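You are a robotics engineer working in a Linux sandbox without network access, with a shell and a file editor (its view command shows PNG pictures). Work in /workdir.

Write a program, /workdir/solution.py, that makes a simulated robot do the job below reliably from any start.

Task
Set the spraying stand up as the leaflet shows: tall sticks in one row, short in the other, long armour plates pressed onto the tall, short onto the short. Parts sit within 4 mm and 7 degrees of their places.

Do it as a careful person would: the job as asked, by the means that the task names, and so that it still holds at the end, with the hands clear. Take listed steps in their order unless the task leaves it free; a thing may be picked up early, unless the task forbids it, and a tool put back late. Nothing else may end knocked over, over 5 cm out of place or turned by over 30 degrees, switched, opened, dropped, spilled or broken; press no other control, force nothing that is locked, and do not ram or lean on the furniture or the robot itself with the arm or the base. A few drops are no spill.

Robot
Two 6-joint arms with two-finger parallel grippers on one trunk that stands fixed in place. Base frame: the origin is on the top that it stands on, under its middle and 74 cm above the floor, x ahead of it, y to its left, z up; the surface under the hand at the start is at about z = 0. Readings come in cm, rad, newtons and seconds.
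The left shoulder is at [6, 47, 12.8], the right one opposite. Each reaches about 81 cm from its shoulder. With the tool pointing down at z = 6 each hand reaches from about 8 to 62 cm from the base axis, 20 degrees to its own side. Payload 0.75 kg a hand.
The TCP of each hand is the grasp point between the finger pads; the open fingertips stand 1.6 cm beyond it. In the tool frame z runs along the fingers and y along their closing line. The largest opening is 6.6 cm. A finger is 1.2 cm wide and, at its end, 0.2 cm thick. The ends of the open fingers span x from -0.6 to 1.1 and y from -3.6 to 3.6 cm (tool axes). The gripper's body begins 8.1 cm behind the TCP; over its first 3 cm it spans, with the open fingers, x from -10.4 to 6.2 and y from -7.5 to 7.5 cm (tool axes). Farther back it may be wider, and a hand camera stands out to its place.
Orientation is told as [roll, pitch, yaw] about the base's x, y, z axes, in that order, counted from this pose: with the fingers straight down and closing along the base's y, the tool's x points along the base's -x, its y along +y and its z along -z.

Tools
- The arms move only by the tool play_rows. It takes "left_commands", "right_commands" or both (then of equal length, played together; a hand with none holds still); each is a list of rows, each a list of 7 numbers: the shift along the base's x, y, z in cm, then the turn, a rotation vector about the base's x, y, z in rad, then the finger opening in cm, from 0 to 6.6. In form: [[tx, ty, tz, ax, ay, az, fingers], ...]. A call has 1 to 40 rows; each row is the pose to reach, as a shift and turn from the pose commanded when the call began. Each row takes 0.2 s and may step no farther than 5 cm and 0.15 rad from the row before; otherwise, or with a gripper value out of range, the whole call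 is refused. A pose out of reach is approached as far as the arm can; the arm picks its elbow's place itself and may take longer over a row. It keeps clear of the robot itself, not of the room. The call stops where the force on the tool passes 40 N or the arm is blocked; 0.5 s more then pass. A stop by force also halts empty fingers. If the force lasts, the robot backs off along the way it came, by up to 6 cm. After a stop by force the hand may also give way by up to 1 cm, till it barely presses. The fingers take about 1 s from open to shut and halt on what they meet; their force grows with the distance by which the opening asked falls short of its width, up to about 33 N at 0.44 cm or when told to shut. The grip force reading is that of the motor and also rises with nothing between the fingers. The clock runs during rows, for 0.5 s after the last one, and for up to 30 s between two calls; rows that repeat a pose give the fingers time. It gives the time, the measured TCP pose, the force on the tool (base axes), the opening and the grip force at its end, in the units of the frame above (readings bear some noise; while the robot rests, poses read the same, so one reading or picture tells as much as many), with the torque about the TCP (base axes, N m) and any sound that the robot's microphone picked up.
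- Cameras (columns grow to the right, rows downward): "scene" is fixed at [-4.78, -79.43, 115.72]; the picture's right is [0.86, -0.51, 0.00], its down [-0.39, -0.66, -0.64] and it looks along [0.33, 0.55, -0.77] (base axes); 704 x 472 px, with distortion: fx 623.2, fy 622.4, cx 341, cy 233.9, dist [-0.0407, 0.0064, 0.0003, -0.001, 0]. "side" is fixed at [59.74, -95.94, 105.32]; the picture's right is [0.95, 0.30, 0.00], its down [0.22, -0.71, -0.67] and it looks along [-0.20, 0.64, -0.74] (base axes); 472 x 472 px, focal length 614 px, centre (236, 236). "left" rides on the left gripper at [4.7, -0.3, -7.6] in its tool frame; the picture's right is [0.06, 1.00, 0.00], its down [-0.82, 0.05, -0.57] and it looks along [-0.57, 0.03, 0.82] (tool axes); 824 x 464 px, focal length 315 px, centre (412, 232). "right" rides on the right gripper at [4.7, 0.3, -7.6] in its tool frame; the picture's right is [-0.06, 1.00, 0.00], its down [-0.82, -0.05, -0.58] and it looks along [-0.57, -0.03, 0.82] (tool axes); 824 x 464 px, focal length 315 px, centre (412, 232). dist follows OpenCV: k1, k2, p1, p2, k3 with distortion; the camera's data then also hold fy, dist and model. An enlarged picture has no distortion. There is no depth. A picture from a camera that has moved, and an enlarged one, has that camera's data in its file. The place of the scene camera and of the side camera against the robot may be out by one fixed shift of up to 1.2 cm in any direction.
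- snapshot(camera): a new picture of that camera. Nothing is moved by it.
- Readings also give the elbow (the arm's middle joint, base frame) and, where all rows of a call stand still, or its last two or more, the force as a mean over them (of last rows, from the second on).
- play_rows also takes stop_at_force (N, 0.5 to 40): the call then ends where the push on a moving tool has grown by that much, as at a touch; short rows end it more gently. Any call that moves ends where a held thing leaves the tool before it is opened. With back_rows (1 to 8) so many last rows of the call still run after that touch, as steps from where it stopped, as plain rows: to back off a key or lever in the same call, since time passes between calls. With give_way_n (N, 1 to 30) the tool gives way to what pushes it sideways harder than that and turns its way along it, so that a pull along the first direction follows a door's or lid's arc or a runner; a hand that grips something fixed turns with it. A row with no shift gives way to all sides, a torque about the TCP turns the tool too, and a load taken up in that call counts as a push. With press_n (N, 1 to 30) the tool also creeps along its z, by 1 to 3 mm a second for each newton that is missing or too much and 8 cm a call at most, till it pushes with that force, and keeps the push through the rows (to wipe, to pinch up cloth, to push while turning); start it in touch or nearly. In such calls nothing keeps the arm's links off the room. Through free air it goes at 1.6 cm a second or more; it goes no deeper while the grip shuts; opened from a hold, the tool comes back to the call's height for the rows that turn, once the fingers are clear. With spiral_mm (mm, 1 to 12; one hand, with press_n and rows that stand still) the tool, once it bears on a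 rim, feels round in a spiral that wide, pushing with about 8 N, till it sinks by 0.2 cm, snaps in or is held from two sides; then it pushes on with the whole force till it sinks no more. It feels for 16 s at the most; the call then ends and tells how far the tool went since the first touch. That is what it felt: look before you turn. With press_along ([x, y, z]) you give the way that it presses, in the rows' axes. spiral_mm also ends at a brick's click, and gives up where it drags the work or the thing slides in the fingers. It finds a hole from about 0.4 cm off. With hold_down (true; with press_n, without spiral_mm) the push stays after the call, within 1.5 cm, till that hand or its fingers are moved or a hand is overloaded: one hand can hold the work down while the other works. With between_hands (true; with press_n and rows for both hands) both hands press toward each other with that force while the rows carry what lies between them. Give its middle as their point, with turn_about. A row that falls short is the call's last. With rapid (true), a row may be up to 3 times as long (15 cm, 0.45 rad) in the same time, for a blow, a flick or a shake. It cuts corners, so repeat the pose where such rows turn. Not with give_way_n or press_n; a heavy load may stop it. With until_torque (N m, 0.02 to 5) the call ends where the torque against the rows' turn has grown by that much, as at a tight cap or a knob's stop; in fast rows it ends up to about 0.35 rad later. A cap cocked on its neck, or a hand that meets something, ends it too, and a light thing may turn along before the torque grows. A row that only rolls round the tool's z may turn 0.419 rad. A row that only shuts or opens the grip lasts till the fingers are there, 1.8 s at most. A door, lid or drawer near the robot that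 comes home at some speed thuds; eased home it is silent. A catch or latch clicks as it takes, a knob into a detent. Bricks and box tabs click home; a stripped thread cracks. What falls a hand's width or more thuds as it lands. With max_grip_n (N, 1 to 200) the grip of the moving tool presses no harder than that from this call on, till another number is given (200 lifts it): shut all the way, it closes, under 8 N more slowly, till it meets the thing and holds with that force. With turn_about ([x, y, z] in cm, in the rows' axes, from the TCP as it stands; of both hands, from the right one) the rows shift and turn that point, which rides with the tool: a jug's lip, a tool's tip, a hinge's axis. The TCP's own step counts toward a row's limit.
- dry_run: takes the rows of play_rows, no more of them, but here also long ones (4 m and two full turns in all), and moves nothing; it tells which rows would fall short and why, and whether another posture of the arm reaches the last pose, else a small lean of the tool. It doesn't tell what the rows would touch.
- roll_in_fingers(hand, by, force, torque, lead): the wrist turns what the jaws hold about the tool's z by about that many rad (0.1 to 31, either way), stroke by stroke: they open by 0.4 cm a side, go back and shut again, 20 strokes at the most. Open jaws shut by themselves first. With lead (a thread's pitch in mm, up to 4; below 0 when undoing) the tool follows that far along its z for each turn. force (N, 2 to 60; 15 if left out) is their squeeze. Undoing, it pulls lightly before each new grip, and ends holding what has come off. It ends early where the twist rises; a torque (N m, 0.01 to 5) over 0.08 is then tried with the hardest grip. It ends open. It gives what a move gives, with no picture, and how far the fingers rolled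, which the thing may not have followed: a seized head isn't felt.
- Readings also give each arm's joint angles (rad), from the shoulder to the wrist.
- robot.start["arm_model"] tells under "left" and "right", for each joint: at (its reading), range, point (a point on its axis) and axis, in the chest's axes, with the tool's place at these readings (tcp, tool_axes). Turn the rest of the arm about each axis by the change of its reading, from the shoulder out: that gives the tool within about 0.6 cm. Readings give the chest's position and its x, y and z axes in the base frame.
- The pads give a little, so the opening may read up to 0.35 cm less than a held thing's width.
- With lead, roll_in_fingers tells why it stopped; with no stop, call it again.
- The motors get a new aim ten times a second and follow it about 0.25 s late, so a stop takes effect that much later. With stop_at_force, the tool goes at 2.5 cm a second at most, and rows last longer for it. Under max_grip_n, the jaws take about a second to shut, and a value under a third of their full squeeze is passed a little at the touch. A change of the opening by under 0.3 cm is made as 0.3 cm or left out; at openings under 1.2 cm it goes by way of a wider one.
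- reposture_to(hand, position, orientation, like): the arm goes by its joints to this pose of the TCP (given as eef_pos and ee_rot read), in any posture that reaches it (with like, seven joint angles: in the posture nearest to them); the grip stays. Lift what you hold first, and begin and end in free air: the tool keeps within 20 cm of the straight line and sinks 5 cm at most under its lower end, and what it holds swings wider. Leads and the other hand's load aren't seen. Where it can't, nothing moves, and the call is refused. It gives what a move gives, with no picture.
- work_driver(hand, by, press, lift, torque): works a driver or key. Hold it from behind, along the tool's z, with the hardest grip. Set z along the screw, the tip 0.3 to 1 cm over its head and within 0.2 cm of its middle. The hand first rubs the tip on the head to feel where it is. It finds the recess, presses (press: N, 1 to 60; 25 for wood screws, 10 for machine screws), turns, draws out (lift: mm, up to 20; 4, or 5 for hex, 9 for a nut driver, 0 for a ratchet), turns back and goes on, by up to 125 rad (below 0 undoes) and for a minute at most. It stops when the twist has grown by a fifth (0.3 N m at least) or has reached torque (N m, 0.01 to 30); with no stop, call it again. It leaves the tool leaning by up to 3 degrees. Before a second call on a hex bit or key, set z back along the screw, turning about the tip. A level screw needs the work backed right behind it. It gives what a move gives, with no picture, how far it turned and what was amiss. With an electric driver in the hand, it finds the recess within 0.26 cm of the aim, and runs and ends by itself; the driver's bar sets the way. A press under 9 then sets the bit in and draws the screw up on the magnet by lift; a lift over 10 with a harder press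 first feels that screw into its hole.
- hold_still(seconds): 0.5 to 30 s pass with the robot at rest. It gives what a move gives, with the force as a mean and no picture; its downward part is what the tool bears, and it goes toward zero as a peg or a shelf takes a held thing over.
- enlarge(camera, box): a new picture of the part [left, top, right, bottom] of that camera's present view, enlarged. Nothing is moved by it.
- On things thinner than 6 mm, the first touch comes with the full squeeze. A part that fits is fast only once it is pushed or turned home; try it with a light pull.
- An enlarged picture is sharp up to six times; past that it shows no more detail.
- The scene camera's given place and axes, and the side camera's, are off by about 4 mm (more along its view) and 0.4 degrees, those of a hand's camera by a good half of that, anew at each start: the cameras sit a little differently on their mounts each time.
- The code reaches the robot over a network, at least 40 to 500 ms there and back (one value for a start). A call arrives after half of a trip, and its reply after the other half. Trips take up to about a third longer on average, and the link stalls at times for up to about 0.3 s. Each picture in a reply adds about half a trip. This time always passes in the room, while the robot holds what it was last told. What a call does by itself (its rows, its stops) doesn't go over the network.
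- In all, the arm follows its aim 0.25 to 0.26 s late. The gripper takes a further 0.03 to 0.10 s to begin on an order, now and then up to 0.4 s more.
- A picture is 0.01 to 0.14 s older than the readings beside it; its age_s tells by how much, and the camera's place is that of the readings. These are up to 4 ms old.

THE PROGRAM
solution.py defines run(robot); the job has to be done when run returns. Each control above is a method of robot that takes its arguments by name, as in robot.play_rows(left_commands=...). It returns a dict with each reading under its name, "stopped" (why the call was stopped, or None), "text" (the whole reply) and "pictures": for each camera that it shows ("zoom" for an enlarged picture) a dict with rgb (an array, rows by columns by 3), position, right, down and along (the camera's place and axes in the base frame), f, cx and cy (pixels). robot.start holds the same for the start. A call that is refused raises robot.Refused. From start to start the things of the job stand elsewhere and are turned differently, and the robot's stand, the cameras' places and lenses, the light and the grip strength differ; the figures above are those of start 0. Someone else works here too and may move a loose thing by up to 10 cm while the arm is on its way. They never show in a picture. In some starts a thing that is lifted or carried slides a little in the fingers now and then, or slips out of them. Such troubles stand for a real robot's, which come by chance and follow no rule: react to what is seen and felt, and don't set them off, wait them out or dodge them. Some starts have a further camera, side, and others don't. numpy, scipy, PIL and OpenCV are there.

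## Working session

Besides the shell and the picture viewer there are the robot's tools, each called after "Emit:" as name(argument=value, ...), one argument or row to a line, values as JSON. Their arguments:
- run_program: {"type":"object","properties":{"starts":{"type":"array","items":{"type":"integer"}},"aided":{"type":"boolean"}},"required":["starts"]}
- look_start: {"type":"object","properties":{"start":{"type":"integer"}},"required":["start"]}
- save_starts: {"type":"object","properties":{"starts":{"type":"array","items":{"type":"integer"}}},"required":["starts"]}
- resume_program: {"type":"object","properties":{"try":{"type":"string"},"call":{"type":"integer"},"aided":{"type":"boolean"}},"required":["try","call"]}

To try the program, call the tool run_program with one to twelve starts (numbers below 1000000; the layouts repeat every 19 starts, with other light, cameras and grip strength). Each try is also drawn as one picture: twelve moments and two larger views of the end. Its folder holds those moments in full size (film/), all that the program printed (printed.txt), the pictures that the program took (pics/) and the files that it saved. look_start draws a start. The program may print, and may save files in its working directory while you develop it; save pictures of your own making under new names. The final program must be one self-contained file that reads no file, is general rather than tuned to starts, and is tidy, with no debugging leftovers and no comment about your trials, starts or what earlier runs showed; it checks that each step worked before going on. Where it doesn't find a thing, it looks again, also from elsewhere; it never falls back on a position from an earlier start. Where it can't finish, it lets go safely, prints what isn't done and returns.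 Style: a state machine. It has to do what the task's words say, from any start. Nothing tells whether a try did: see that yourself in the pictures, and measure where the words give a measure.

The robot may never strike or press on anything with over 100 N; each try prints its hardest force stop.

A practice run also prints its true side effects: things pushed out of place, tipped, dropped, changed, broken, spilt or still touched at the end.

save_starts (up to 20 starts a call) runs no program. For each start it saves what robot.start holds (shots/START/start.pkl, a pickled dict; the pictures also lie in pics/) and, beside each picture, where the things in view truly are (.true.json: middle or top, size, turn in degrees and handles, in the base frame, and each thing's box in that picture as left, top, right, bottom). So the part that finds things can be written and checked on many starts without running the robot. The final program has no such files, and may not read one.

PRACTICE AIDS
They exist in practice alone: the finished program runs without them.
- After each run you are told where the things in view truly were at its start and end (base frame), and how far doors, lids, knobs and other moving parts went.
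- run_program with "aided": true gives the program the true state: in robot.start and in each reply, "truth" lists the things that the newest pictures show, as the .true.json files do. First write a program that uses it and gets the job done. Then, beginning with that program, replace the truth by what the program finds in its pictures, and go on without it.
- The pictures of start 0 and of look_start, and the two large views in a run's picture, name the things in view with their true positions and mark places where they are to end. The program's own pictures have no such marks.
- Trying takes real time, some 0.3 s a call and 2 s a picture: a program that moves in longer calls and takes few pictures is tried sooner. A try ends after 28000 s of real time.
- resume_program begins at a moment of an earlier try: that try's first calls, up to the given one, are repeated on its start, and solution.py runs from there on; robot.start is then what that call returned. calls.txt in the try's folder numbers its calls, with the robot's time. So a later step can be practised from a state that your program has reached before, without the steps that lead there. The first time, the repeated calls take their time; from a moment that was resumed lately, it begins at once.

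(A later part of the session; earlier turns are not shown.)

```bash
cd /workdir; cat src/70_plan.py; cat dev/xj5.py; cat dev/dbg.py dev/stop.py dev/fault.py
```

```text
# ----------------------------------------------------------------- planning

BACK_OFF, LIFT = 5.0, 3.2
MARGINS, MARGIN_COSTS = (0.75, 0.4, 0.25), (0.0, 0.5, 2.0)


def corridor(tools):
    """Round each grasp: the poses that the open hand passes, then those of the laden one."""
    return np.array([tools, backed(tools, BACK_OFF / 2), backed(tools, BACK_OFF),
                     shifted(tools, LIFT / 2 * EZ), shifted(tools, LIFT * EZ)])


class Room:
    """The free space round one arm."""

    def __init__(self, world, arm, without=None):
        self.arm = arm
        grounds = world.grounds()
        table, (mat, half) = grounds[:2]
        self.floor = Solids([table, (mat, np.add(half, (0.25, 0.25, 0)))])
        self.things = Solids(grounds[2:] + world.fixtures() + world.part_boxes(without))
        self.parts, self.guards = Solids(world.part_boxes(without)), Solids(world.guards())

    def gaps(self, q, balls):
        """For each posture, how far these balls of the hand keep from the floor and from all else."""
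        tools, joints = self.arm.bones(q)
        elbow, wrist = joints[..., 1:2, :], joints[..., 2:, :]
        centres, as_read = (balls[:, :3] @ T[..., :3, :3].swapaxes(-1, -2) + T[..., None, :3, 3]
                            for T in (tools, self.arm.kin.forward(q)))
        forearm = wrist + np.array([[0.2], [0.4], [0.6]]) * (elbow - wrist)
        jutting = (balls[:, 3] > 1) & (np.hypot(balls[:, 0], balls[:, 1]) > 4)
        own = np.linalg.norm(centres[..., jutting, None, :] - forearm[..., None, :, :], axis=-1).min(-1)
        own = np.minimum((own - balls[jutting, 3] - 2.5).min(-1), (self.guards.distance(as_read) - balls[:, 3]).min(-1) + 0.7)
        others = np.minimum((self.things.distance(centres) - balls[:, 3]).min(-1),
                            self.things.distance(forearm).min(-1) - 3.5)
        return (self.floor.distance(centres) - balls[:, 3]).min(-1), np.minimum(others, own)

    def strain(self, tools, widths):
        """What it costs the arm to take these grasps, as if nothing stood in the way; inf where it can't."""
        tilt = np.arccos(np.clip(-tools[..., 2, 2], -1, 1))
        use = tilt < 63 * DEG
        cost = np.full(use.shape, np.inf)
        if use.any():
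            tips = np.vstack([finger_corners(0, side, FINGER[:1]) for side in (-1, 1)])
            spread = np.broadcast_to(widths, use.shape)[use, None, None] / 2 + MARGINS[1]
            tips = tips + spread * np.outer(np.repeat([-1, 1], 4), EY)
            tips = tips @ tools[use][:, :3, :3].swapaxes(1, 2) + tools[use][:, None, :3, 3]
            use[use] = self.floor.distance(tips).min(-1) > 0.06
        if use.any():
            q = self.arm.joints_for(corridor(tools[use])[::2])
            comfort = self.arm.kin.comfort(q).min(0)
            total = (1.5 * ramp(comfort, 0.35, 0.0) ** 2 + 0.15 * np.abs(q[0, :, 3]) + 0.1 * np.abs(q[0, :, 5])
                     + 2.5 * ramp(tilt[use], 22 * DEG, 63 * DEG) ** 2)
            cost[use] = np.where(comfort > 0.03, total, np.inf)
        return cost

    def crowding(self, tools, width):
        """What the things near the hand add to the cost of these grasps, and how far to open for each."""
        def gap(q, opening):
            floor, others = self.gaps(q, hand_balls(opening))
            return np.minimum(np.where(floor > 0.03, 8 * floor, -1), others).min(0)

        q = self.arm.joints_for(corridor(tools))
        openings = np.minimum(width + 2 * np.array(MARGINS), WIDE_OPEN)
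        gaps = np.minimum([gap(q[:3], opening) for opening in openings], gap(q[3:], width))
        costs = 2.5 * ramp(gaps, 1.4, 0.2) ** 2 + 16 * ramp(gaps, 0.25, -0.15) + np.c_[list(MARGIN_COSTS)]
        costs[~(gaps > -0.15)] = np.inf
        return costs.min(0), openings[costs.argmin(0)]

    def obscurity(self, tools, point):
        """From 0 to 1, how nearly other parts hide this point from the hand's camera while both come down."""
        line = point + np.linspace(0.25, 0.9, 12)[:, None, None] * ((tools @ self.arm.eye)[:, :3, 3] - point)
        return ramp(self.parts.distance(np.vstack([line + lift * EZ for lift in (0.8, 2.0)])).min(0), 0.6, 0.1)

    def opening_for(self, tool, width):
        """How far to open for this one grasp; None if it can't be taken."""
        if np.isfinite(self.strain(tool[None], width)[0]):
            costs, openings = self.crowding(tool[None], width)
            if np.isfinite(costs[0]):
                return openings[0]
        return None

    def _leeway(self, waypoints, balls):
        """By how much a path keeps the distance that is asked of it, and its least distance."""
        pieces = [np.linspace(a, b, int(np.abs(b - a).max() / 0.03) + 2) for a, b in zip(waypoints, waypoints[1:])]
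        q = np.vstack(pieces)
        floor, others = self.gaps(q, balls)
        gaps = np.minimum(floor, others)
        way = 8 * np.r_[0, np.cumsum(np.abs(np.diff(q, axis=0)).max(1))]
        asked = np.minimum(np.minimum(gaps[0] + way, gaps[-1] + way[-1] - way) - 0.25, 2.0)
        return (gaps - asked).min(), gaps.min() - min(gaps[0], gaps[-1], 0.8)

    def _detours(self, start, goal):
        """Joint waypoints between two postures: the plainest first, then some at random."""
        kin, random = self.arm.kin, np.random.default_rng(0)
        up = np.eye(6)[1] * kin.signs[1]
        lifts = sorted(itertools.product((0, 0.12, 0.25, 0.45), repeat=2), key=sum)
        drawn_in = kin.inverse(pose(kin.shoulder + (30, 0, 14), tool_rotation(0, 15 * DEG)))
        ends = [np.r_[q[0], drawn_in[1:5], q[5]] for q in (start, goal)]
        yield from ([start + a * up, goal + b * up] for a, b in lifts)
        yield from ([start + a * up, *ends, goal + b * up] for a, b in lifts)
        for _ in range(300):
            shares = np.sort(random.uniform(-0.3, 1.3, (2, 6)).clip(0, 1), 0)
            vias = start + shares * (goal - start) + random.normal(0, 0.15, (2, 6)) + random.uniform(0, 0.4) * up
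            if kin.comfort(vias).min() > 0.03:
                yield [start + random.uniform(0, 0.15) * up, *vias, goal + random.uniform(0, 0.15) * up]

    def path(self, goal, balls):
        """Joint waypoints from where the arm is to the posture goal, or None."""
        start, best = self.arm.q, (-np.inf, None)
        if self.arm.kin.comfort(goal) < 0:
            return None
        for count, detour in enumerate(self._detours(start, goal)):
            waypoints = [start, *detour, goal]
            leeway, least = self._leeway(waypoints, balls)
            if least > -0.3 and leeway > best[0]:
                best = leeway, [b for a, b in zip(waypoints, waypoints[1:]) if np.any(a != b)] or [goal]
            if best[0] >= -0.01 * max(count - 30, 0):
                break
        return best[1]


class Reach:
    """What it costs each arm to hold a part with each grasp in one place; crowding is added when asked for."""
    UNCHECKED = 0.1

    def __init__(self, rooms, kind, place, grasps, settling=(0,)):
        self.rooms, self.place, self.grasps = rooms, place, grasps
        self.base = apply(place.T, kind.hull[:, 2].min() * EZ)
        poses, extras = [], []
        for roll in settling:
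            tipped = place.T @ pose(rotation=rot(EX * roll))
            rise = (np.abs(tipped[2, :3]) - np.abs(place.T[2, :3])) @ kind.half
            poses += list(shifted(tipped, rise * EZ) @ kind.SYMMETRIES)
            extras += [0.8 * (roll != 0)] * len(kind.SYMMETRIES)
        self.poses = np.array(poses)
        self.tools = self.poses[:, None] @ grasps.tools
        self.costs = np.array([room.strain(self.tools, grasps.widths) for room in rooms]) + np.c_[extras]
        if place.in_hole or place.mount:
            self.costs[..., ~grasps.firm] = np.inf
        self.best = self.costs.min(1) + self.UNCHECKED
        self.choices = {}

    def shun(self, part):
        """Makes a part dearer by its failures, and most of all the grasps like those that failed."""
        self.costs += 1.5 * part.failures
        for arm, tool in part.failed_grasps:
            cosines = (np.einsum("...ij,ij->...", self.tools[..., :3, :3], tool[:3, :3]) - 1) / 2
            index = [room.arm for room in self.rooms].index(arm)
            self.costs[index] += 4 * ramp(np.arccos(cosines.clip(-1, 1)), 40 * DEG, 5 * DEG)
        self.best = self.costs.min(1) + self.UNCHECKED

    def check(self, arm, grasp):
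        """Works out the true cost; tells whether it was known before."""
        if (arm, grasp) in self.choices:
            return True
        costs = self.costs[arm, :, grasp]
        order = np.argsort(costs)[:max(1, min(12, np.isfinite(costs).sum()))]
        self.best[arm, grasp], self.choices[arm, grasp] = np.inf, None
        if np.isfinite(costs[order[0]]):
            crowding, openings = self.rooms[arm].crowding(self.tools[order, grasp], self.grasps.widths[grasp])
            if self.place.in_hole or self.place.mount:
                crowding += 1.5 * self.rooms[arm].obscurity(self.tools[order, grasp], self.base)
            k = np.argmin(costs[order] + crowding)
            self.best[arm, grasp] = costs[order[k]] + crowding[k]
            self.choices[arm, grasp] = self.poses[order[k]], openings[k]
        return False


@dataclass
class Leg:
    """One transfer of a part: by which arm and grasp (the tool in the part's axes), and where to."""
    cost: float
    arm: Arm
    part: Part
    grasp: np.ndarray
    width: float
    opening: float
    place: Place


class Planner:
    """Finds the cheapest way for parts of one kind to their places, by way of resting places if need be."""
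    LEG_COST = 2.0

    def __init__(self, world, kind, parts):
        self.world, self.kind, self.arms = world, kind, world.arms
        self.rooms = [Room(world, arm) for arm in self.arms]
        self.sources = []
        for part in parts:
            rooms = [Room(world, arm, part) for arm in self.arms]
            self.sources.append(Reach(rooms, kind, Place(part.T, part=part), kind.grasps))
            self.sources[-1].shun(part)
        self.stages = None

    def _stage(self):
        places = self.world.resting_places(self.kind)
        self.stages = [(Reach(self.rooms, self.kind, place, self.kind.grasps, self.kind.SETTLING),
                        Reach(self.rooms, self.kind, place, self.kind.grasps)) for place in places]

    def _cheapest(self, goals, stages):
        """The cheapest chain of (reach, arm, grasp) by the costs as they are known so far, and its cost."""
        takes, puts = self.sources + [take for _, take in stages], goals + [put for put, _ in stages]
        take = np.array([reach.best for reach in takes]) + self.kind.grasps.costs + self.LEG_COST
        put = np.array([reach.best for reach in puts])
        to_go = np.r_[np.zeros(len(goals)), np.full(len(stages), np.inf)]
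        for _ in range(4):
            held = put + to_go[:, None, None]
            totals = (take + held.min(0)).reshape(len(takes), -1)
            to_go[len(goals):] = totals[len(self.sources):].min(1)
        index = totals[:len(self.sources)].min(1).argmin()
        cost, chain = totals[index].min(), []
        while np.isfinite(cost):
            arm, grasp = np.unravel_index(totals[index].argmin(), put.shape[1:])
            target = held[:, arm, grasp].argmin()
            chain += [(takes[index], arm, grasp), (puts[target], arm, grasp)]
            if target < len(goals):
                break
            index = target - len(goals) + len(self.sources)
        return cost, chain

    def _settled(self, goals, stages):
        while True:
            cost, chain = self._cheapest(goals, stages)
            if all([reach.check(arm, grasp) for reach, arm, grasp in chain]):
                return cost, chain

    def route(self, places, direct=False):
        """The first leg of the cheapest way to any of these places, or None."""
        if not self.sources or not places:
            return None
        goals = [Reach(self.rooms, self.kind, place, self.kind.grasps) for place in places]
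        cost, chain = self._settled(goals, [])
        if cost > 2 * self.LEG_COST + 1 and not direct:
            if self.stages is None:
                self._stage()
            cost, chain = self._settled(goals, [stage for stage in self.stages
                                                if all(np.linalg.norm(stage[0].place.T[:2, 3] - place.T[:2, 3]) > 1
                                                       for place in places if place.mount)])
        if not chain:
            return None
        (source, arm, grasp), (target, _, _) = chain[:2]
        taken, opening = source.choices[arm, grasp]
        part, grasps = source.place.part, self.kind.grasps
        return Leg(cost, self.arms[arm], part, inv(part.T) @ taken @ grasps.tools[grasp],
                   grasps.widths[grasp], opening, target.place)


def find_handle(world, part, T):
    """A leg that takes a mounted plate by its sides as if it had the pose T, or None."""
    grasps, place = part.kind.grasps, Place(T, in_hole=True)
    reach = Reach([Room(world, arm, part) for arm in world.arms], part.kind, place, grasps)
    reach.shun(part)
    while True:
        arm, grasp = np.unravel_index(np.argmin(reach.best + grasps.costs), reach.best.shape)
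        if np.isinf(reach.best[arm, grasp]):
            return None
        if reach.check(arm, grasp):
            taken, opening = reach.choices[arm, grasp]
            return Leg(reach.best[arm, grasp], world.arms[arm], part, inv(T) @ taken @ grasps.tools[grasp],
                       grasps.widths[grasp], opening, place)


def find_drops(world, hold):
    """Tool poses, the best first, that bring a part down on a free spot of the mat, however it is held."""
    turns = np.array([pose(rotation=tool_rotation(yaw * DEG, lean * DEG))
                      for yaw in range(0, 360, 30) for lean in range(-50, 51, 10)])
    balls = hold.balls()
    lowest = (turns[:, 2, :3] @ balls[:, :3].T - balls[:, 3]).min(1)
    middles = turns[:, :3, :3] @ hold.T[:3, 3]
    room, drops = Room(world, hold.arm), []
    for spot in world.free_spots(hold.kind):
        tools = shifted(turns, np.c_[spot[:2] - middles[:, :2], MAT_TOP + 0.15 - lowest])
        costs = room.strain(tools, hold.width) + 3 * (middles[:, 2] - lowest)
        usable = np.flatnonzero(np.isfinite(costs))
        if len(usable):
            costs[usable] += room.crowding(tools[usable], hold.width)[0]
            drops += [(costs[k], tools[k]) for k in np.argsort(costs)[:3] if np.isfinite(costs[k])]
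    return [tool for _, tool in sorted(drops, key=lambda drop: drop[0])]


def find_vantage(world, points, weights, at_work, random):
    """The arm and the tool pose from which most of these weighted points show, or None."""
    count, solids, best = 400, world.solids(), (0.0, None)
    targets = points[random.choice(len(points), count, p=weights / weights.sum())]
    tools = np.array([pose(target, tool_rotation(random.uniform(-np.pi, np.pi), random.uniform(-15, 40) * DEG))
                      for target in targets])
    for arm in world.arms:
        camera = arm.camera_in_tool()
        aims = apply(camera, np.outer(random.uniform(16, 25, count), unit((0, -0.3, 1))))
        poses = shifted(tools, -np.einsum("nij,nj->ni", tools[:, :3, :3], aims))
        q = arm.joints_for(poses)
        use = arm.kin.comfort(q) > 0.1
        poses, q, cameras = poses[use], q[use], poses[use] @ camera
        x, y, z = np.moveaxis((points - cameras[:, None, :3, 3]) @ cameras[:, :3, :3], -1, 0)
        clear_of_fingers = (y < -0.15 * z) | (np.abs(x) < 0.28 * z)
        worth = weights * (np.abs(x) < 1.15 * z) * (np.abs(y) < 0.65 * z) * clear_of_fingers
        worth *= ramp(z, 55, 20) * steepness(cameras[:, None, :3, 3], points) ** 2
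        worth *= (1 + 0.3 * (arm is at_work)) / (1 + 0.08 * np.abs(q - arm.q).max(-1, keepdims=True))
        ranking = np.argsort(-worth.sum(1))[:40]
        if len(ranking):
            roomy = np.minimum(*Room(world, arm).gaps(q[ranking], hand_balls(WIDE_OPEN))) > 1.8
            for k in ranking[roomy][:12]:
                eye = cameras[k, :3, 3]
                score = np.sum(worth[k] * (solids.hit(eye, points - eye) > 0.95))
                best = max(best, (score, (arm, poses[k])), key=lambda entry: entry[0])
    return best[1]


class JoltJob(DevJob):
    def sticks(s):
        S=s.world.calibration.stand;T=s.robot.last.get('truth') or []
        return [t for t in T if 'stick' in t['name'] and abs(apply(inv(S),t['centre'])[1])<10 and abs(apply(inv(S),t['centre'])[0])<4 and np.linalg.norm((t['centre']-s.over_place(0))[:2])>2]
    def press(s):
        hold,arm=s.hold,s.arm;snaps=arm.snaps;out=''
        for n in range(11):
            if n:
                arm.creep(hold.foot,s.over_place(1.5),stride=0.7)
                if n%2: s.robot.hold_still(seconds=20)
                arm.trim(hold.foot,s.over_place(0))
            A=s.sticks()
            arm.creep(hold.foot,s.over_place(0.0))
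            B=s.sticks();J=0
            for t in A:
                u=min(B or [t],key=lambda u:np.linalg.norm(np.subtract(u['centre'],t['centre'])));J=max(J,abs((u['yaw']-t['yaw']+180)%360-180))
            out+='.' if J==0 else f'[{J:.0f}]';s.note('## CYCLE',n,J,len(s.robot.calls),s.miss())
            if arm.snaps>snaps: break
        s.result=getattr(s,'result','')+' '+arm.name[0]+out
        if arm.snaps>snaps:
            hold.part.home=True;return State.RELEASE
        return super().press()
    def finish(s):
        builtins.print(getattr(s,'result',''));return State.FINISH
    def STOP(s,_): return not s.world.open_places(LONG_PLATE) or s.troubles>3
DevJob=JoltJob


import pickle,time,traceback,builtins
np.set_printoptions(precision=2,suppress=True,linewidth=200)
class Spy:
    def __init__(s,robot): s.r=robot; s.calls=[]; s.start=robot.start; s.Refused=robot.Refused; s.last=robot.start
    def __getattr__(s,n):
        f=getattr(s.r,n)
        def g(**k):
            r=f(**k); s.last=r; s.calls.append((n,k,{a:b for a,b in r.items() if a not in('pictures','text')})); return r
        return g
class DevJob(Job):
    STOP=None
    def __init__(s,robot):
        super().__init__(robot);s.log=[];s.f=open('trace.txt','w');s.state=None;s.t0=time.time()
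    def note(s,*a): builtins.print(*a,file=s.f,flush=True)
    def step(s,state):
        s.state=state;t=time.process_time();n=len(s.robot.calls)
        new=super().step(state)
        x=''
        if state is State.CHOOSE and new is State.APPROACH:
            l=s.leg;x=f'{l.arm.name} {l.part.kind.name} {l.part.centre} up{l.part.T[2,:3]} w{l.width} -> {l.place.mount[1] if l.place.mount else l.place.T[:3,3]} cost {l.cost:.1f} z{(l.part.T@l.grasp)[:3,2]}'
        if state in(State.ORIENT,State.SEARCH) and s.world: x=str([s.world.missing(k) for k in STEPS])
        if s.hold and hasattr(s.hold,'fit'): x+=f' hold {s.hold.T[:3,3]} found {s.hold.fit.found:.2f} seen {s.hold.fit.seen:.2f} miss {np.array(s.miss())}'
        if state is State.CHECK and s.place.mount in s.world.mounted: x=str(offset(s.world.seat(*s.place.mount),s.world.mounted[s.place.mount].T)*[1,1,1,57,57,57])+str(s.world.mounted[s.place.mount].home)
        s.note(f"{state.name}>{new.name} call {n}-{len(s.robot.calls)} look {len(s.log)} t {s.robot.last.get('t')} cpu {time.process_time()-t:.1f} {x}")
        if s.STOP and s.STOP(s): return State.FINISH
        return new
    def look(s):
        v=super().look();w=s.world;h=s.hold
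        s.log.append(dict(state=s.state.name,call=len(s.robot.calls),arm=s.arm.name,T=v.T,tool=v.tool,q=s.arm.q,opening=s.arm.opening,marks=v.marks,stand=w.calibration.stand,mat=w.mat,bal=s.balance[s.arm.name],
            racks={k.name:r for k,r in w.racks.items()},leaflet=w.leaflet,loose=[(p.kind.name,p.T) for p in w.loose],mounted=[(k.name,i) for k,i in w.mounted],hold=h and (h.kind.name,h.T,h.width),
            target=s.leg and (s.leg.part.kind.name,s.leg.part.T),truth=s.robot.last.get('truth'),x=w.calibration.x.copy()))
        return v
def run(robot):
    global print
    job=DevJob(Spy(robot));count=[0]
    def print(*a):
        job.note('##',*a)
        if isinstance(a[0],str) and a[0].startswith(('Could','Not','The')):
            count[0]+=1
            if count[0]<5 or not a[0].startswith('Could'): builtins.print(str(a[0])[:150])
    try: job.run()
    except Exception: builtins.print(traceback.format_exc()[-700:]);job.note(traceback.format_exc())
    finally:
        pickle.dump(job.log,open('log.pkl','wb'));pickle.dump(job.robot.calls,open('calls.pkl','wb'));job.f.close()
        builtins.print('real',round(time.time()-job.t0),'cpu',round(time.process_time()),'troubles',job.troubles)
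Job.MAX_TROUBLES=12
class FaultJob(DevJob):
    """Practice only: lets go of some parts in mid-air to exercise the recovery."""
    def __init__(s,robot):
        super().__init__(robot);s.picks=0
        g=np.random.default_rng(int(abs(robot.start['left_eef_pos'][0])*1000+abs(robot.start['right_eef_pos'][1])*100))
        s.plan={int(g.integers(1,5)):g.choice(['CARRY','ALIGN']),int(g.integers(6,10)):g.choice(['CARRY','ALIGN']),int(g.integers(11,19)):g.choice(['CARRY','ALIGN'])}
    def step(s,state):
        if state is State.GRIP: s.picks+=1
        if s.hold and s.plan.get(s.picks)==state.name:
            del s.plan[s.picks];builtins.print('drop',s.hold.kind.name,state.name);s.note('## DROP')
            s.arm.set_grip(s.arm.opening+1.2);s.arm.set_grip(0)
        return super().step(state)
DevJob=FaultJob
Job.MAX_TROUBLES=25
```

```bash
cd /workdir; cat src/30_view.py src/40_locate.py; cat dev/lv.py; cat dev/ed.py
```

```text
# ---------------------------------------------------------------- pictures

# Log colour ratios (red / green, blue / green), counted from the plates' grey.
CHROMA = {"mat": (-0.375, 0.40), "wood": (0.195, -0.28), "grey": (0.0, 0.0),
          "red": (0.96, -0.19), "yellow": (0.33, -1.10)}


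def log_colours(rgb):
    logs = np.log(cv2.GaussianBlur(rgb.astype(np.float32), (0, 0), 0.8) + 4)
    return np.dstack([logs[..., 0] - logs[..., 1], logs[..., 2] - logs[..., 1], logs[..., 1]])


def white_balance(rgb):
    """A camera's colour cast and exposure, from the blue of the mat."""
    logs = log_colours(rgb)
    blue = (logs[..., 1] - logs[..., 0] > 0.35) & (logs[..., 2] > np.log(45))
    if blue.mean() < 0.01:
        return None
    return (np.median(logs[blue], 0) - [*CHROMA["mat"], 0]).astype(np.float32)


def sample(image, pixels):
    """Bilinear values of an image at an array of pixel positions; bytes count from 0 to 1."""
    flat = np.nan_to_num(pixels.reshape(-1, 2), nan=-9.0).clip(-9, 9999).astype(np.float32)
    padded = np.pad(flat, ((0, -len(flat) % 512 + 512), (0, 0))).reshape(-1, 512, 2)
    values = cv2.remap(image, padded, None, cv2.INTER_LINEAR) / np.float32(255 if image.dtype == np.uint8 else 1)
    return values.reshape((-1,) + image.shape[2:])[:len(flat)].reshape(pixels.shape[:-1] + image.shape[2:])


def grown(mask, pixels):
    kernel = np.ones((2 * abs(pixels) + 1,) * 2, np.uint8)
    return cv2.dilate(mask, kernel) if pixels > 0 else cv2.erode(mask, kernel)


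class View:
    """One picture, with its camera's pose T and its pixels sorted by colour."""

    def __init__(self, picture, balance):
        self.T = camera_pose(picture)
        self.f, self.centre = picture["f"], np.array([picture["cx"], picture["cy"]]) - PIXEL_CENTRE
        rgb = np.ascontiguousarray(picture["rgb"])
        if "dist" in picture:
            given = np.array([[self.f, 0, self.centre[0]], [0, picture["fy"], self.centre[1]], [0, 0, 1]])
            plain = np.array([[self.f, 0, self.centre[0]], [0, self.f, self.centre[1]], [0, 0, 1]])
            rgb = cv2.undistort(rgb, given, np.array(picture["dist"], float), None, plain)
        self.rgb = (cv2.GaussianBlur(rgb.astype(np.float32), (0, 0), 0.6) * 256).astype(np.uint16)
        logs = log_colours(rgb) - balance
        a, b, light = cv2.split(logs)
        lit, shade, red = ramp(light, -1.5, -1.1), ramp(light, -0.8, -1.3), self.rgb[..., 0] / np.float32(256)
        unclipped = a + ramp(red, 225, 245) * np.maximum(-0.8 * b - a, 0)
        grey = (ramp(b - unclipped, -0.33, -0.21) * ramp(b - a, 0.42, 0.26) * ramp(np.abs(unclipped + b), 0.3, 0.2)
                * ramp(light, -0.75, -0.45))
        masks = {
            "mat": ramp(b - a, 0.38, 0.55) * lit,
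            "wood": ramp(np.hypot(unclipped - 0.22, b + 0.32), 0.24, 0.16) * lit,
            "grey": grey,
            "white": grey * ramp(light, -0.1, 0.2),
            "cream": np.max([ramp(a - b, 0.04, 0.09), ramp(red, 249, 254), ramp(light, 0.82, 0.88)], 0),
            "dark": ramp(light, -0.6, -0.8),
            "red": ramp(a + 0.1 * shade, 0.45, 0.65) * ramp(a + b, 0.15, 0.35),
            "yellow": ramp(-b, 0.52, 0.66) * ramp(-b - a, 0.2, 0.34),
            "free": np.pad(np.ones(np.array(a.shape) - 4), 2),
        }
        self.masks = {name: (mask * 255).astype(np.uint8) for name, mask in masks.items()}
        self.tool = None

    @property
    def eye(self):
        return self.T[:3, 3]

    def blank(self):
        return np.zeros_like(self.masks["free"])

    def silhouette(self, points, image=None):
        """Paints the convex hull of these points, as far as they lie before the camera."""
        image = self.blank() if image is None else image
        pixels = self.project(points)
        pixels = pixels[np.isfinite(pixels).all(1)]
        if len(pixels) > 2:
            cv2.fillConvexPoly(image, cv2.convexHull(pixels.round().astype(np.int32)), 255)
        return image

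    def hide_fingers(self, opening):
        """Masks out the fingers and, in the lower corners, their carriage."""
        cover = self.blank()
        for side in (-1, 1):
            self.silhouette(apply(self.tool, finger_corners(opening, side)), cover)
        near = grown(cover, 10) * (self.masks["dark"] > 127)
        height, width = cover.shape
        near[int(0.65 * height):, :width // 5] = near[int(0.65 * height):, -width // 5:] = 255
        self.masks["free"] = np.pad(~grown(grown(cover, -5) | near, 1)[2:-2, 2:-2], 2)

    def blend_label(self, mat):
        """Counts the mat's cream label, with its letters, as mat; a plate that lies on it stays grey."""
        corners = apply(mat, LABEL)
        paper = grown(self.silhouette(corners), 1) & self.masks["free"] & self.masks["cream"] > 127
        size = int(min(0.22 * self.scale_at(corners.mean(0)), 8)) + 1
        paper = grown(grown(paper.astype(np.uint8), size + 1), -size) > 0
        self.masks["grey"][paper], self.masks["mat"][paper] = 0, 255

    def cropped(self, centre, radius):
        """The part of the view that shows this ball, or None."""
        depth = (centre - self.eye) @ self.T[:3, 2]
        if depth < 2:
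            return None
        pixel, size = self.project(centre), np.array(self.rgb.shape[1::-1])
        reach = radius * self.f * np.linalg.norm(centre - self.eye) / depth ** 2 + 12
        low, high = (np.clip(pixel + sign * reach, 0, size).astype(int) for sign in (-1, 1))
        if np.any(high - low < 12):
            return None
        crop, window = copy.copy(self), np.s_[low[1]:high[1], low[0]:high[0]]
        crop.centre, crop.rgb = self.centre - low, self.rgb[window].copy()
        crop.masks = {name: mask[window].copy() for name, mask in self.masks.items()}
        return crop

    def pixel_grid(self, step):
        height, width = self.rgb.shape[:2]
        return np.stack(np.meshgrid(np.arange(0, width, step), np.arange(0, height, step)), -1)

    def scale_at(self, point):
        """Pixels for each cm."""
        return self.f / max((point - self.eye) @ self.T[:3, 2], 1.0)

    def project(self, points):
        local = (np.asarray(points, float) - self.eye) @ self.T[:3, :3]
        depth = np.where(local[..., 2:] > 0.5, local[..., 2:], np.nan)
        return local[..., :2] / depth * self.f + self.centre

    def rays(self, pixels):
        xy = (np.asarray(pixels, float) - self.centre) / self.f
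        return np.concatenate([xy, np.ones(xy.shape[:-1] + (1,))], -1) @ self.T[:3, :3].T

    def on_level(self, pixels, z):
        rays = self.rays(pixels)
        return self.eye + rays * (z - self.eye[2]) / np.minimum(rays[..., 2:], -1e-3)

    def colour_at(self, name, points):
        return sample(self.masks[name], self.project(points))

    def shows(self, points):
        return self.colour_at("free", points) > 0.99

    def _normals(self, points, outward, tangents):
        """Pixels of edge points, the edges' normals there, and how these pixels follow a shift."""
        pixels = self.project(points)
        along = unit(self.project(points + 0.01 * tangents) - pixels)
        normals = along[:, ::-1] * [1, -1]
        if outward is not None:
            normals *= np.sign(np.sum((self.project(points + 0.01 * outward) - pixels) * normals, 1))[:, None]
        return pixels, along, normals

    def gradient(self, points, normals):
        """Pixels moved along the normals for each cm that the points are shifted."""
        local = (points - self.eye) @ self.T[:3, :3]
        rows = np.c_[normals, -np.sum(normals * local[:, :2], 1) / local[:, 2]]
        return (rows * self.f / local[:, 2:]) @ self.T[:3, :3].T

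    def contrast(self, points, tangents, reach):
        """How plainly, from 0 to 1, the picture has an edge within reach of each point."""
        pixels, _, normals = self._normals(points, None, tangents)
        line = pixels[:, None] + np.arange(-reach - 1.5, reach + 1.6, 0.5)[:, None] * normals[:, None]
        logs = np.log(sample(self.rgb, line) / 256 + 12)
        return ramp(np.linalg.norm(logs[:, 6:] - logs[:, :-6], axis=2).max(1), 0.1, 0.35)

    def trace(self, points, tangents, outward, colour, reach, stray=0.0):
        """Seeks near each point an edge of this colour or, with outward None, a bright line on it.

        An edge of any other colour counts by the share stray.
        Returns which points found one, their normals and the pixels where they found it.
        """
        pixels, along, normals = self._normals(points, outward, tangents)
        steps = np.arange(-reach - 3, reach + 3.01, 0.5)
        line = pixels[:, None] + steps[:, None] * normals[:, None]
        free = sample(self.masks["free"], line)
        mask = sample(self.masks[colour], line)
        profile = sum(sample(self.rgb, line + s * along[:, None]) for s in (-1.5, 0, 1.5)) / (3 * 256)
        inner, outer = np.roll(mask, 5, 1), np.roll(mask, -5, 1)
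        if outward is None:
            logs = np.log(profile[..., 0] + profile[..., 1] + 10)
            strength = (gaussian_filter1d(logs, 1.5, 1) - gaussian_filter1d(logs, 5.0, 1)) / 0.012
            gate = inner * outer
        else:
            strength = np.linalg.norm(gaussian_filter1d(profile, 1.5, 1, order=1), axis=2) / 2.0
            gate = np.maximum(np.maximum(inner, np.roll(mask, 3, 1)) * (1 - 0.7 * outer), stray)
            strength = strength ** 0.5
        peaks = (strength >= np.roll(strength, 1, 1)) & (strength > np.roll(strength, -1, 1))
        score = strength * gate * peaks * np.roll(free, 4, 1) * np.roll(free, -4, 1)
        score = np.nan_to_num(score * (np.abs(steps) <= reach) * (1 - 0.35 * (steps / reach) ** 2))
        best = np.clip(score.argmax(1), 1, len(steps) - 2)
        index = np.arange(len(points))
        before, top, after = (strength[index, best + k] for k in (-1, 0, 1))
        fine = np.clip((after - before) / np.maximum(2 * (2 * top - before - after), 1e-6), -0.5, 0.5)
        found = score[index, best] > 0.8
        return found, normals[found], (pixels + (steps[best] + 0.5 * fine)[:, None] * normals)[found]


def steepness(eye, points):
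    """From 0 to 1, how well these points are seen from above."""
    return ramp(unit(eye - points)[..., 2], 0.25, 0.75)


def robust_weights(residuals, scale):
    return 1 / (1 + (residuals / scale) ** 2) ** 2


def segment(a, b, step):
    """Evenly spread points on a line, and its direction at each."""
    a, b = np.asarray(a, float), np.asarray(b, float)
    count = max(1, round(np.linalg.norm(b - a) / step))
    points = a + ((np.arange(count) + 0.5) / count)[:, None] * (b - a)
    return points, np.tile(unit(b - a), (count, 1))


def circle(centre, radius, count):
    """Points on a level circle, with its tangents and outward directions."""
    angles = np.arange(count) * 2 * np.pi / count
    outward = np.c_[np.cos(angles), np.sin(angles), np.zeros(count)]
    return centre + radius * outward, np.cross(EZ, outward), outward


def stacked(pieces):
    return [np.concatenate(column) for column in zip(*pieces)]


# ------------------------------------------------- the mat, the stand, the hand

def top_view(view, colour, z, low, high, scale):
    """A colour mask laid flat at height z: rows along x, columns along y."""
    xs, ys = (np.arange(low[k], high[k], 1 / scale) for k in (0, 1))
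    points = np.stack([*np.meshgrid(xs, ys, indexing="ij"), np.full((len(xs), len(ys)), z)], -1)
    return view.colour_at(colour, points) * view.shows(points)


def mat_border(step):
    corners = np.c_[np.array([[1, 1], [-1, 1], [-1, -1], [1, -1]]) * MAT_HALF, np.full(4, MAT_TOP)]
    points, tangents = stacked(segment(corners[k - 1], corners[k], step) for k in range(4))
    return points, tangents, np.cross(tangents, EZ)


def mat_grid():
    x1, y1 = MAT_HALF - GRID_MARGIN
    xs, ys = (np.arange(-half + GRID_STEP, half - 1, GRID_STEP) for half in MAT_HALF)
    return stacked([segment((x, -y1, MAT_TOP), (x, y1, MAT_TOP), 0.7) for x in xs]
                   + [segment((-x1, y, MAT_TOP), (x1, y, MAT_TOP), 0.7) for y in ys])


def border_match(view, cameras, mats):
    """How well the mat's outline fits the picture, for each pair of camera and mat poses."""
    points, _, outward = mat_border(2.5)
    frames = np.linalg.inv(cameras) @ mats
    contrast = (view.masks["mat"] / np.float32(255) - view.masks["wood"] / np.float32(255)) * (view.masks["free"] > 0)
    total = 0
    for depth in (-2.5, -1.2, -0.4, 0.4, 1.2, 2.5):
        local = (points + depth * outward) @ np.swapaxes(frames[:, :3, :3], 1, 2) + frames[:, None, :3, 3]
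        pixels = local[..., :2] / np.maximum(local[..., 2:], 0.5) * view.f + view.centre
        total = total - np.sign(depth) * sample(contrast, pixels).sum(1)
    return total / (6 * len(points))


def find_mat(views):
    """The mat's pose from the fixed cameras, or None."""
    scale, low, high = 2, np.array([-15.0, -90.0]), np.array([90.0, 90.0])
    contrast = sum(top_view(view, "mat", MAT_TOP, low, high, scale)
                   - top_view(view, "wood", MAT_TOP, low, high, scale) for view in views) / len(views)
    cells = np.moveaxis(np.mgrid[-100:101, -100:101], 0, -1) / scale
    best = (0.0, None)
    for yaw in np.arange(-45, 45.1, 0.5) * DEG:
        beyond = np.max(np.abs(cells @ rot(EZ * yaw)[:2, :2]) - MAT_HALF, -1)
        kernel = np.clip(-beyond * scale, -1, 1) * (beyond < 4)
        scores = cv2.filter2D(contrast, -1, kernel / np.abs(kernel).sum(), borderType=cv2.BORDER_CONSTANT)
        if scores.max() > best[0]:
            best = scores.max(), flat_pose(*(np.unravel_index(scores.argmax(), scores.shape) + low * scale) / scale, yaw)
    return best[1] if best[0] > 0.3 else None


def find_stand(views, mat):
    """x, y and yaw of the stand from its white rings, or None."""
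    scale = 6
    low, high = mat[:2, 3] - MAT_HALF, mat[:2, 3] + MAT_HALF
    radii = np.hypot(*np.mgrid[-10:11, -10:11]) / scale
    ring, surround = (radii > 0.45) & (radii < RING_RADIUS), (radii > 1.1) & (radii < 1.65)
    votes = []
    for view in views:
        white = top_view(view, "white", STAND_TOP, low, high, scale)
        other = sum(top_view(view, name, STAND_TOP, low, high, scale) for name in ("white", "mat", "wood"))
        votes.append(np.maximum(0, cv2.filter2D(white, -1, ring / ring.sum())
                                - 2 * cv2.filter2D(other, -1, surround / surround.sum())))
    votes = cv2.GaussianBlur(np.max(votes, 0), (0, 0), 1.5)
    peaks = np.argwhere((votes > 0.15) & (votes == cv2.dilate(votes, np.ones((15, 15))))) / scale + low
    best = None
    for a, b in itertools.permutations(peaks, 2):
        if abs(np.linalg.norm(b - a) - 3 * HOLE_PITCH) < 0.7 and b[1] > a[1]:
            yaw = np.arctan2(a[0] - b[0], b[1] - a[1])
            for first in (0, 4):
                place = np.r_[a - apply(flat_pose(0, 0, yaw), HOLES[first])[:2], yaw]
                misses = np.linalg.norm(apply(flat_pose(*place), HOLES)[:, None, :2] - peaks, axis=2).min(1)
                if np.sum(misses < 0.6) >= 7 and (best is None or np.median(misses) < best[0]):
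                    best = np.median(misses), place
    return None if best is None else best[1]


class Locator:
    """Finds a hand camera's true pose from the mat and the stand, and learns the arm's errors from it."""
    FLOOR = np.diag(np.r_[[0.015] * 3, [0.04 * DEG] * 3, 0.01, 0.01, 0.03 * DEG] ** 2)

    def __init__(self, calibration, mat):
        self.calibration, self.mat = calibration, mat
        self.stand_known = False
        self.grid, self.border = mat_grid(), mat_border(0.7)
        self.rings = stacked(circle(hole, RING_RADIUS, 20) for hole in HOLES)

    def _place(self, arm, view, q, x):
        """Sets the view's poses by the state x; returns how camera and stand follow that state."""
        block = self.calibration.blocks[arm.name]
        errors = x[block] + np.vstack([np.zeros(Calibration.SIZE), 1e-5 * np.eye(Calibration.SIZE)])
        tools = arm.tool_at(q, errors)
        cameras = tools @ np.array([arm.camera_in_tool(e) for e in errors])
        view.tool, view.T = tools[0], cameras[0]
        H = np.zeros((9, len(x)))
        H[:3, block] = (cameras[1:, :3, 3] - view.eye).T / 1e-5
        H[3:6, block] = rotvec(cameras[1:, :3, :3] @ view.T[:3, :3].T).T / 1e-5
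        H[6:, :3] = np.eye(3)
        return H

    def _marks(self, view, x, reach):
        """Found marks: their points in their own frame, whether on the stand, normals and pixels."""
        kinds = [(self.mat, *self.grid, None, "mat"), (self.mat, *self.border, "mat")]
        if self.stand_known:
            kinds.append((flat_pose(*x[:3]), *self.rings, "white"))
        marks = []
        for frame, local, tangents, outward, colour in kinds:
            points, R = apply(frame, local), frame[:3, :3]
            use = view.shows(points) & (np.linalg.norm(points - view.eye, axis=1) < 55)
            limit = min(reach, 5) if colour == "white" else reach
            found, normals, pixels = view.trace(points[use], tangents[use] @ R.T,
                                                None if outward is None else outward[use] @ R.T, colour, limit)
            weight = 0.3 if outward is not None and colour == "mat" else 1.0
            marks.append((local[use][found], np.full(found.sum(), colour == "white"), normals, pixels,
                          np.full(found.sum(), weight)))
        return stacked(marks)

    def _fit(self, arm, view, q, x, reaches):
        """Iterated Kalman update from the state x; returns the state, its covariance and the marks that fit."""
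        x0, P = self.calibration.x, self.calibration.P
        H = self._place(arm, view, q, x)
        for reach in reaches:
            local, on_stand, normals, pixels, trust = self._marks(view, x, reach)
            for scale in (max(0.7 * reach, 2.0), max(0.35 * reach, 1.2)):
                points = np.where(on_stand[:, None], apply(flat_pose(*x[:3]), local), apply(self.mat, local))
                misses = np.nan_to_num(np.sum((pixels - view.project(points)) * normals, 1), nan=99)
                G = view.gradient(points, normals)
                swing = np.cross(points - [*x[:2], 0], G)[:, 2]
                A = np.c_[-G, -np.cross(points - view.eye, G), np.c_[G[:, :2], swing] * on_stand[:, None]]
                weighted = A.T * trust * robust_weights(misses, scale) / 1.5 ** 2
                blur = np.linalg.inv(np.eye(9) + weighted @ A @ self.FLOOR)
                information, pull = blur @ weighted @ A, blur @ weighted @ misses
                gain = P @ H.T @ np.linalg.inv(np.eye(9) + information @ H @ P @ H.T)
                x = x0 + gain @ (pull + information @ H @ (x - x0))
                H = self._place(arm, view, q, x)
        P = P - gain @ information @ H @ P
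        return x, (P + P.T) / 2, int(np.sum(np.abs(misses) < 1.2)), len(misses)

    def _guesses(self, arm, view, q):
        """Likely states of an arm that is not calibrated yet, by the mat's outline."""
        calibration, random = self.calibration, np.random.default_rng(0)
        block = calibration.blocks[arm.name]
        states = random.multivariate_normal(calibration.x, calibration.P, 2500, method="eigh")
        for spread in (0.4, 0.2, 0.1, None):
            cameras = arm.tool_at(q, states[:, block]) @ arm.camera_in_tool()
            best = states[np.argsort(border_match(view, cameras, self.mat))[::-1][:20]]
            if spread is None:
                best[:, block][:, Calibration.EYE] = calibration.x[block][Calibration.EYE]
                return best[:5]
            noise = random.multivariate_normal(0 * calibration.x, calibration.P, 1000, method="eigh")
            states = np.repeat(best, 50, 0) + spread * noise

    def locate(self, arm, view):
        """Sets the view's true pose; returns how many marks bear it out."""
        calibration = self.calibration
        arm.read_camera(view.T)
        q = arm.q
        H = self._place(arm, view, q, calibration.x)
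        view.hide_fingers(arm.opening)
        variances = np.diag(H @ calibration.P @ H.T)
        doubt = view.f * np.sqrt(variances[:3].max() / 20 ** 2 + variances[3:6].max())
        starts = self._guesses(arm, view, q) if doubt > 8 else [calibration.x]
        reaches = (12, 8, 4, 3) if doubt > 2.5 else (6, 3)
        x, P, fitting, total = max((self._fit(arm, view, q, x, reaches) for x in starts), key=lambda fit: fit[2])
        good = fitting >= max(0.6 * total, 120 if doubt > 8 else 25)
        if good:
            calibration.x, calibration.P = x, P
        self._place(arm, view, q, calibration.x)
        view.hide_fingers(arm.opening)
        view.blend_label(self.mat)
        return fitting if good else 0


import pickle,numpy as np,sys,cv2,json,time
sys.path.insert(0,'/workdir/dev')
from lib import *
np.set_printoptions(precision=2,suppress=True,linewidth=200)
def mkview(e):
    v=View(e['p'],e['bal']);v.T=e['T'];v.tool=e['tool'];v.raw=e['p']['rgb'];v.tag=e.get('tag','');v.e=e
    if e['p']['f']<400: v.hide_fingers(e['opening'])
    return v
def load(run): return pickle.load(open(f'/workdir/runs/{run}/log.pkl','rb'))
def sheet(ims,n=2,scale=1,name='z'):
    ims=list(ims)
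    while len(ims)%n: ims.append(ims[0]*0)
    im=np.vstack([np.hstack(ims[i:i+n]) for i in range(0,len(ims),n)])
    if scale!=1: im=cv2.resize(im,None,fx=scale,fy=scale,interpolation=cv2.INTER_AREA)
    cv2.imwrite(f'/workdir/v/{name}.png',im[:,:,::-1])
def drawbox(im,v,T,half,col=(0,255,0),k=1,o=(0,0)):
    import itertools
    C=np.array(list(itertools.product((-1,1),repeat=3)))
    for i in range(8):
        for j in range(i):
            if np.abs(C[i]-C[j]).sum()==2:
                p=(v.project(apply(T,np.linspace(C[i],C[j],12)*half))-o+0.5)*k-0.5;p=p[np.isfinite(p).all(1)&(np.abs(p)<5000).all(1)]
                if len(p)>1: cv2.polylines(im,[(p*16).astype(np.int32)],False,col,1,cv2.LINE_AA,4)
def truth(s):
    import re
    out=[];on=False
    for l in open('/workdir/v/a1.txt'):
        if l.startswith('start'): on=int(l.split()[1])==s%19;continue
        if on:
            m=re.match(r'\s*(\w+) .*?(\w+) (\[.*?\]) (\[.*?\]) (\S+) (\S+)',l);out.append((m[1]+' '+m[2],np.array(eval(m[3])),float(m[5]),float(m[6]),eval(m[4])))
    return out
def mkworld(L):
    S=L[-1]['stand'];cal=Calibration(('left','right'),np.r_[S[:2,3],np.arctan2(S[1,0],S[0,0])])
    return World(cal,L[0]['mat'],[(6,47,0),(6,-47,0)])
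KINDS={k.name:k for k in STEPS}
def load2(run):
    import glob,os
    L=load(run);P=sorted((f for f in glob.glob(f'/workdir/runs/{run}/pics/*.png') if not os.path.basename(f).startswith('000')),key=lambda f:int(os.path.basename(f).split('_')[0]))
    assert len(P)>=len(L),(len(P),len(L))
    for e,f in zip(L,P): e['file']=f
    return L
def view2(e):
    p=json.load(open(e['file'][:-3]+'json'));p['rgb']=cv2.imread(e['file'])[:,:,::-1]
    v=View(p,e['bal']);v.T=e['T'];v.tool=e['tool'];v.raw=np.ascontiguousarray(p['rgb']);v.e=e;v.marks=e['marks'];v.hide_fingers(e['opening']);v.blend_label(e['mat']);return v
class FakeArm:
    def __init__(s,y): s.kin=type('K',(),dict(shoulder=np.array([6,y,12.8])))
def world2(e,parts=True):
    S=e['stand'];cal=Calibration(('left','right'),np.r_[S[:2,3],np.arctan2(S[1,0],S[0,0])])
    w=World(cal,e['mat'],[FakeArm(47),FakeArm(-47)]);w.racks={KINDS[k]:r for k,r in e['racks'].items()};w.leaflet=e['leaflet']
    if parts:
        w.loose=[Part(KINDS[k],T) for k,T in e['loose']];w.mounted={(KINDS[k],i):Part(KINDS[k],w.seat(KINDS[k],i)) for k,i in e['mounted']}
    return w
def to_true(e,start):
    T=truth(start);m=np.mean([t[1][:2] for t in T if 'stick' in t[0]],0)-[8.65,0]
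    return flat_pose(*m,0)@inv(e['mat'])
def tname(t): n=t['name'].split();return n[0]+' '+n[-1]
def crop_draw(v,centre,half,k,draw):
    c=v.project(centre);o=np.maximum((c-half).astype(int),0);im=np.zeros((2*half,2*half,3),np.uint8);a=v.raw[o[1]:o[1]+2*half,o[0]:o[0]+2*half];im[:a.shape[0],:a.shape[1]]=a
    im=cv2.resize(im,None,fx=k,fy=k,interpolation=cv2.INTER_CUBIC)
    def dots(P,col):
        for p in v.project(P):
            if np.isfinite(p).all(): cv2.circle(im,tuple(((p-o+.5)*k-.5).round().astype(int)),1,col,-1)
    draw(dots);return im
def outline_pts(kind,T,v): return apply(T,kind.outline(apply(inv(T),v.eye))[0])

def plot(x,y,c=None,xr=None,yr=None,title='',w=300,h=300):
    x,y=np.asarray(x,float),np.asarray(y,float);xr=xr or (np.nanmin(x),np.nanmax(x)+1e-9);yr=yr or (np.nanmin(y),np.nanmax(y)+1e-9)
    im=np.full((h,w,3),255,np.uint8);X=lambda v:int((v-xr[0])/(xr[1]-xr[0])*(w-1));Y=lambda v:int((yr[1]-v)/(yr[1]-yr[0])*(h-1))
    for v in np.linspace(*yr,9): cv2.line(im,(0,Y(v)),(w,Y(v)),(220,220,220))
    cv2.line(im,(X(0),0),(X(0),h),(150,150,150));cv2.line(im,(0,Y(0)),(w,Y(0)),(150,150,150));cv2.rectangle(im,(0,0),(w-1,h-1),(0,0,0))
    c=np.zeros(len(x)) if c is None else np.asarray(c,float);c=(c-c.min())/(np.ptp(c)+1e-9)
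    for a,b,k in zip(x,y,c):
        if np.isfinite(a+b): cv2.circle(im,(X(a),Y(np.clip(b,*yr))),2,(int(255*k),60,int(255-255*k)),-1)
    cv2.putText(im,f'{title} y{yr[0]:.3g}..{yr[1]:.3g}',(4,14),0,0.45,(0,0,0),1,cv2.LINE_AA);return im
class FakeRobot:
    def __init__(s,n): s.start=pickle.load(open(f'/workdir/shots/{n%19}/start.pkl','rb'))
def world3(e,st):
    """world with real arms at a log entry"""
    w=world2(e);w.calibration.x=e['x'].copy();r=FakeRobot(st);w.arms=[Arm(r,h,w.calibration) for h in('left','right')]
    for a in w.arms: a.q=a.kin.inverse(pose(a.kin.shoulder+(27,0,11),tool_rotation(0,10*DEG)))
    a=w.arms[e['arm']=='right'];a.q=e['q'];a.opening=e['opening'];return w,a
def yl(T):
    z=T[:3,2];y=T[:3,1];h=np.arctan2(-y[0],y[1]);d=np.array([np.cos(h),np.sin(h),0]);return f'{h/DEG:.0f}/{np.arctan2(z@d,-z[2])/DEG:.0f}'
def sub(p,*pairs):
    p='/workdir/'+p;s=open(p).read()
    for a,b in zip(pairs[::2],pairs[1::2]):
        assert s.count(a)==1,(p,a,s.count(a))
        s=s.replace(a,b)
    open(p,'w').write(s)
def between(p,a,b,new):
    p='/workdir/'+p;s=open(p).read();i=s.index(a);j=s.index(b,i+1);open(p,'w').write(s[:i]+new+s[j:])
```

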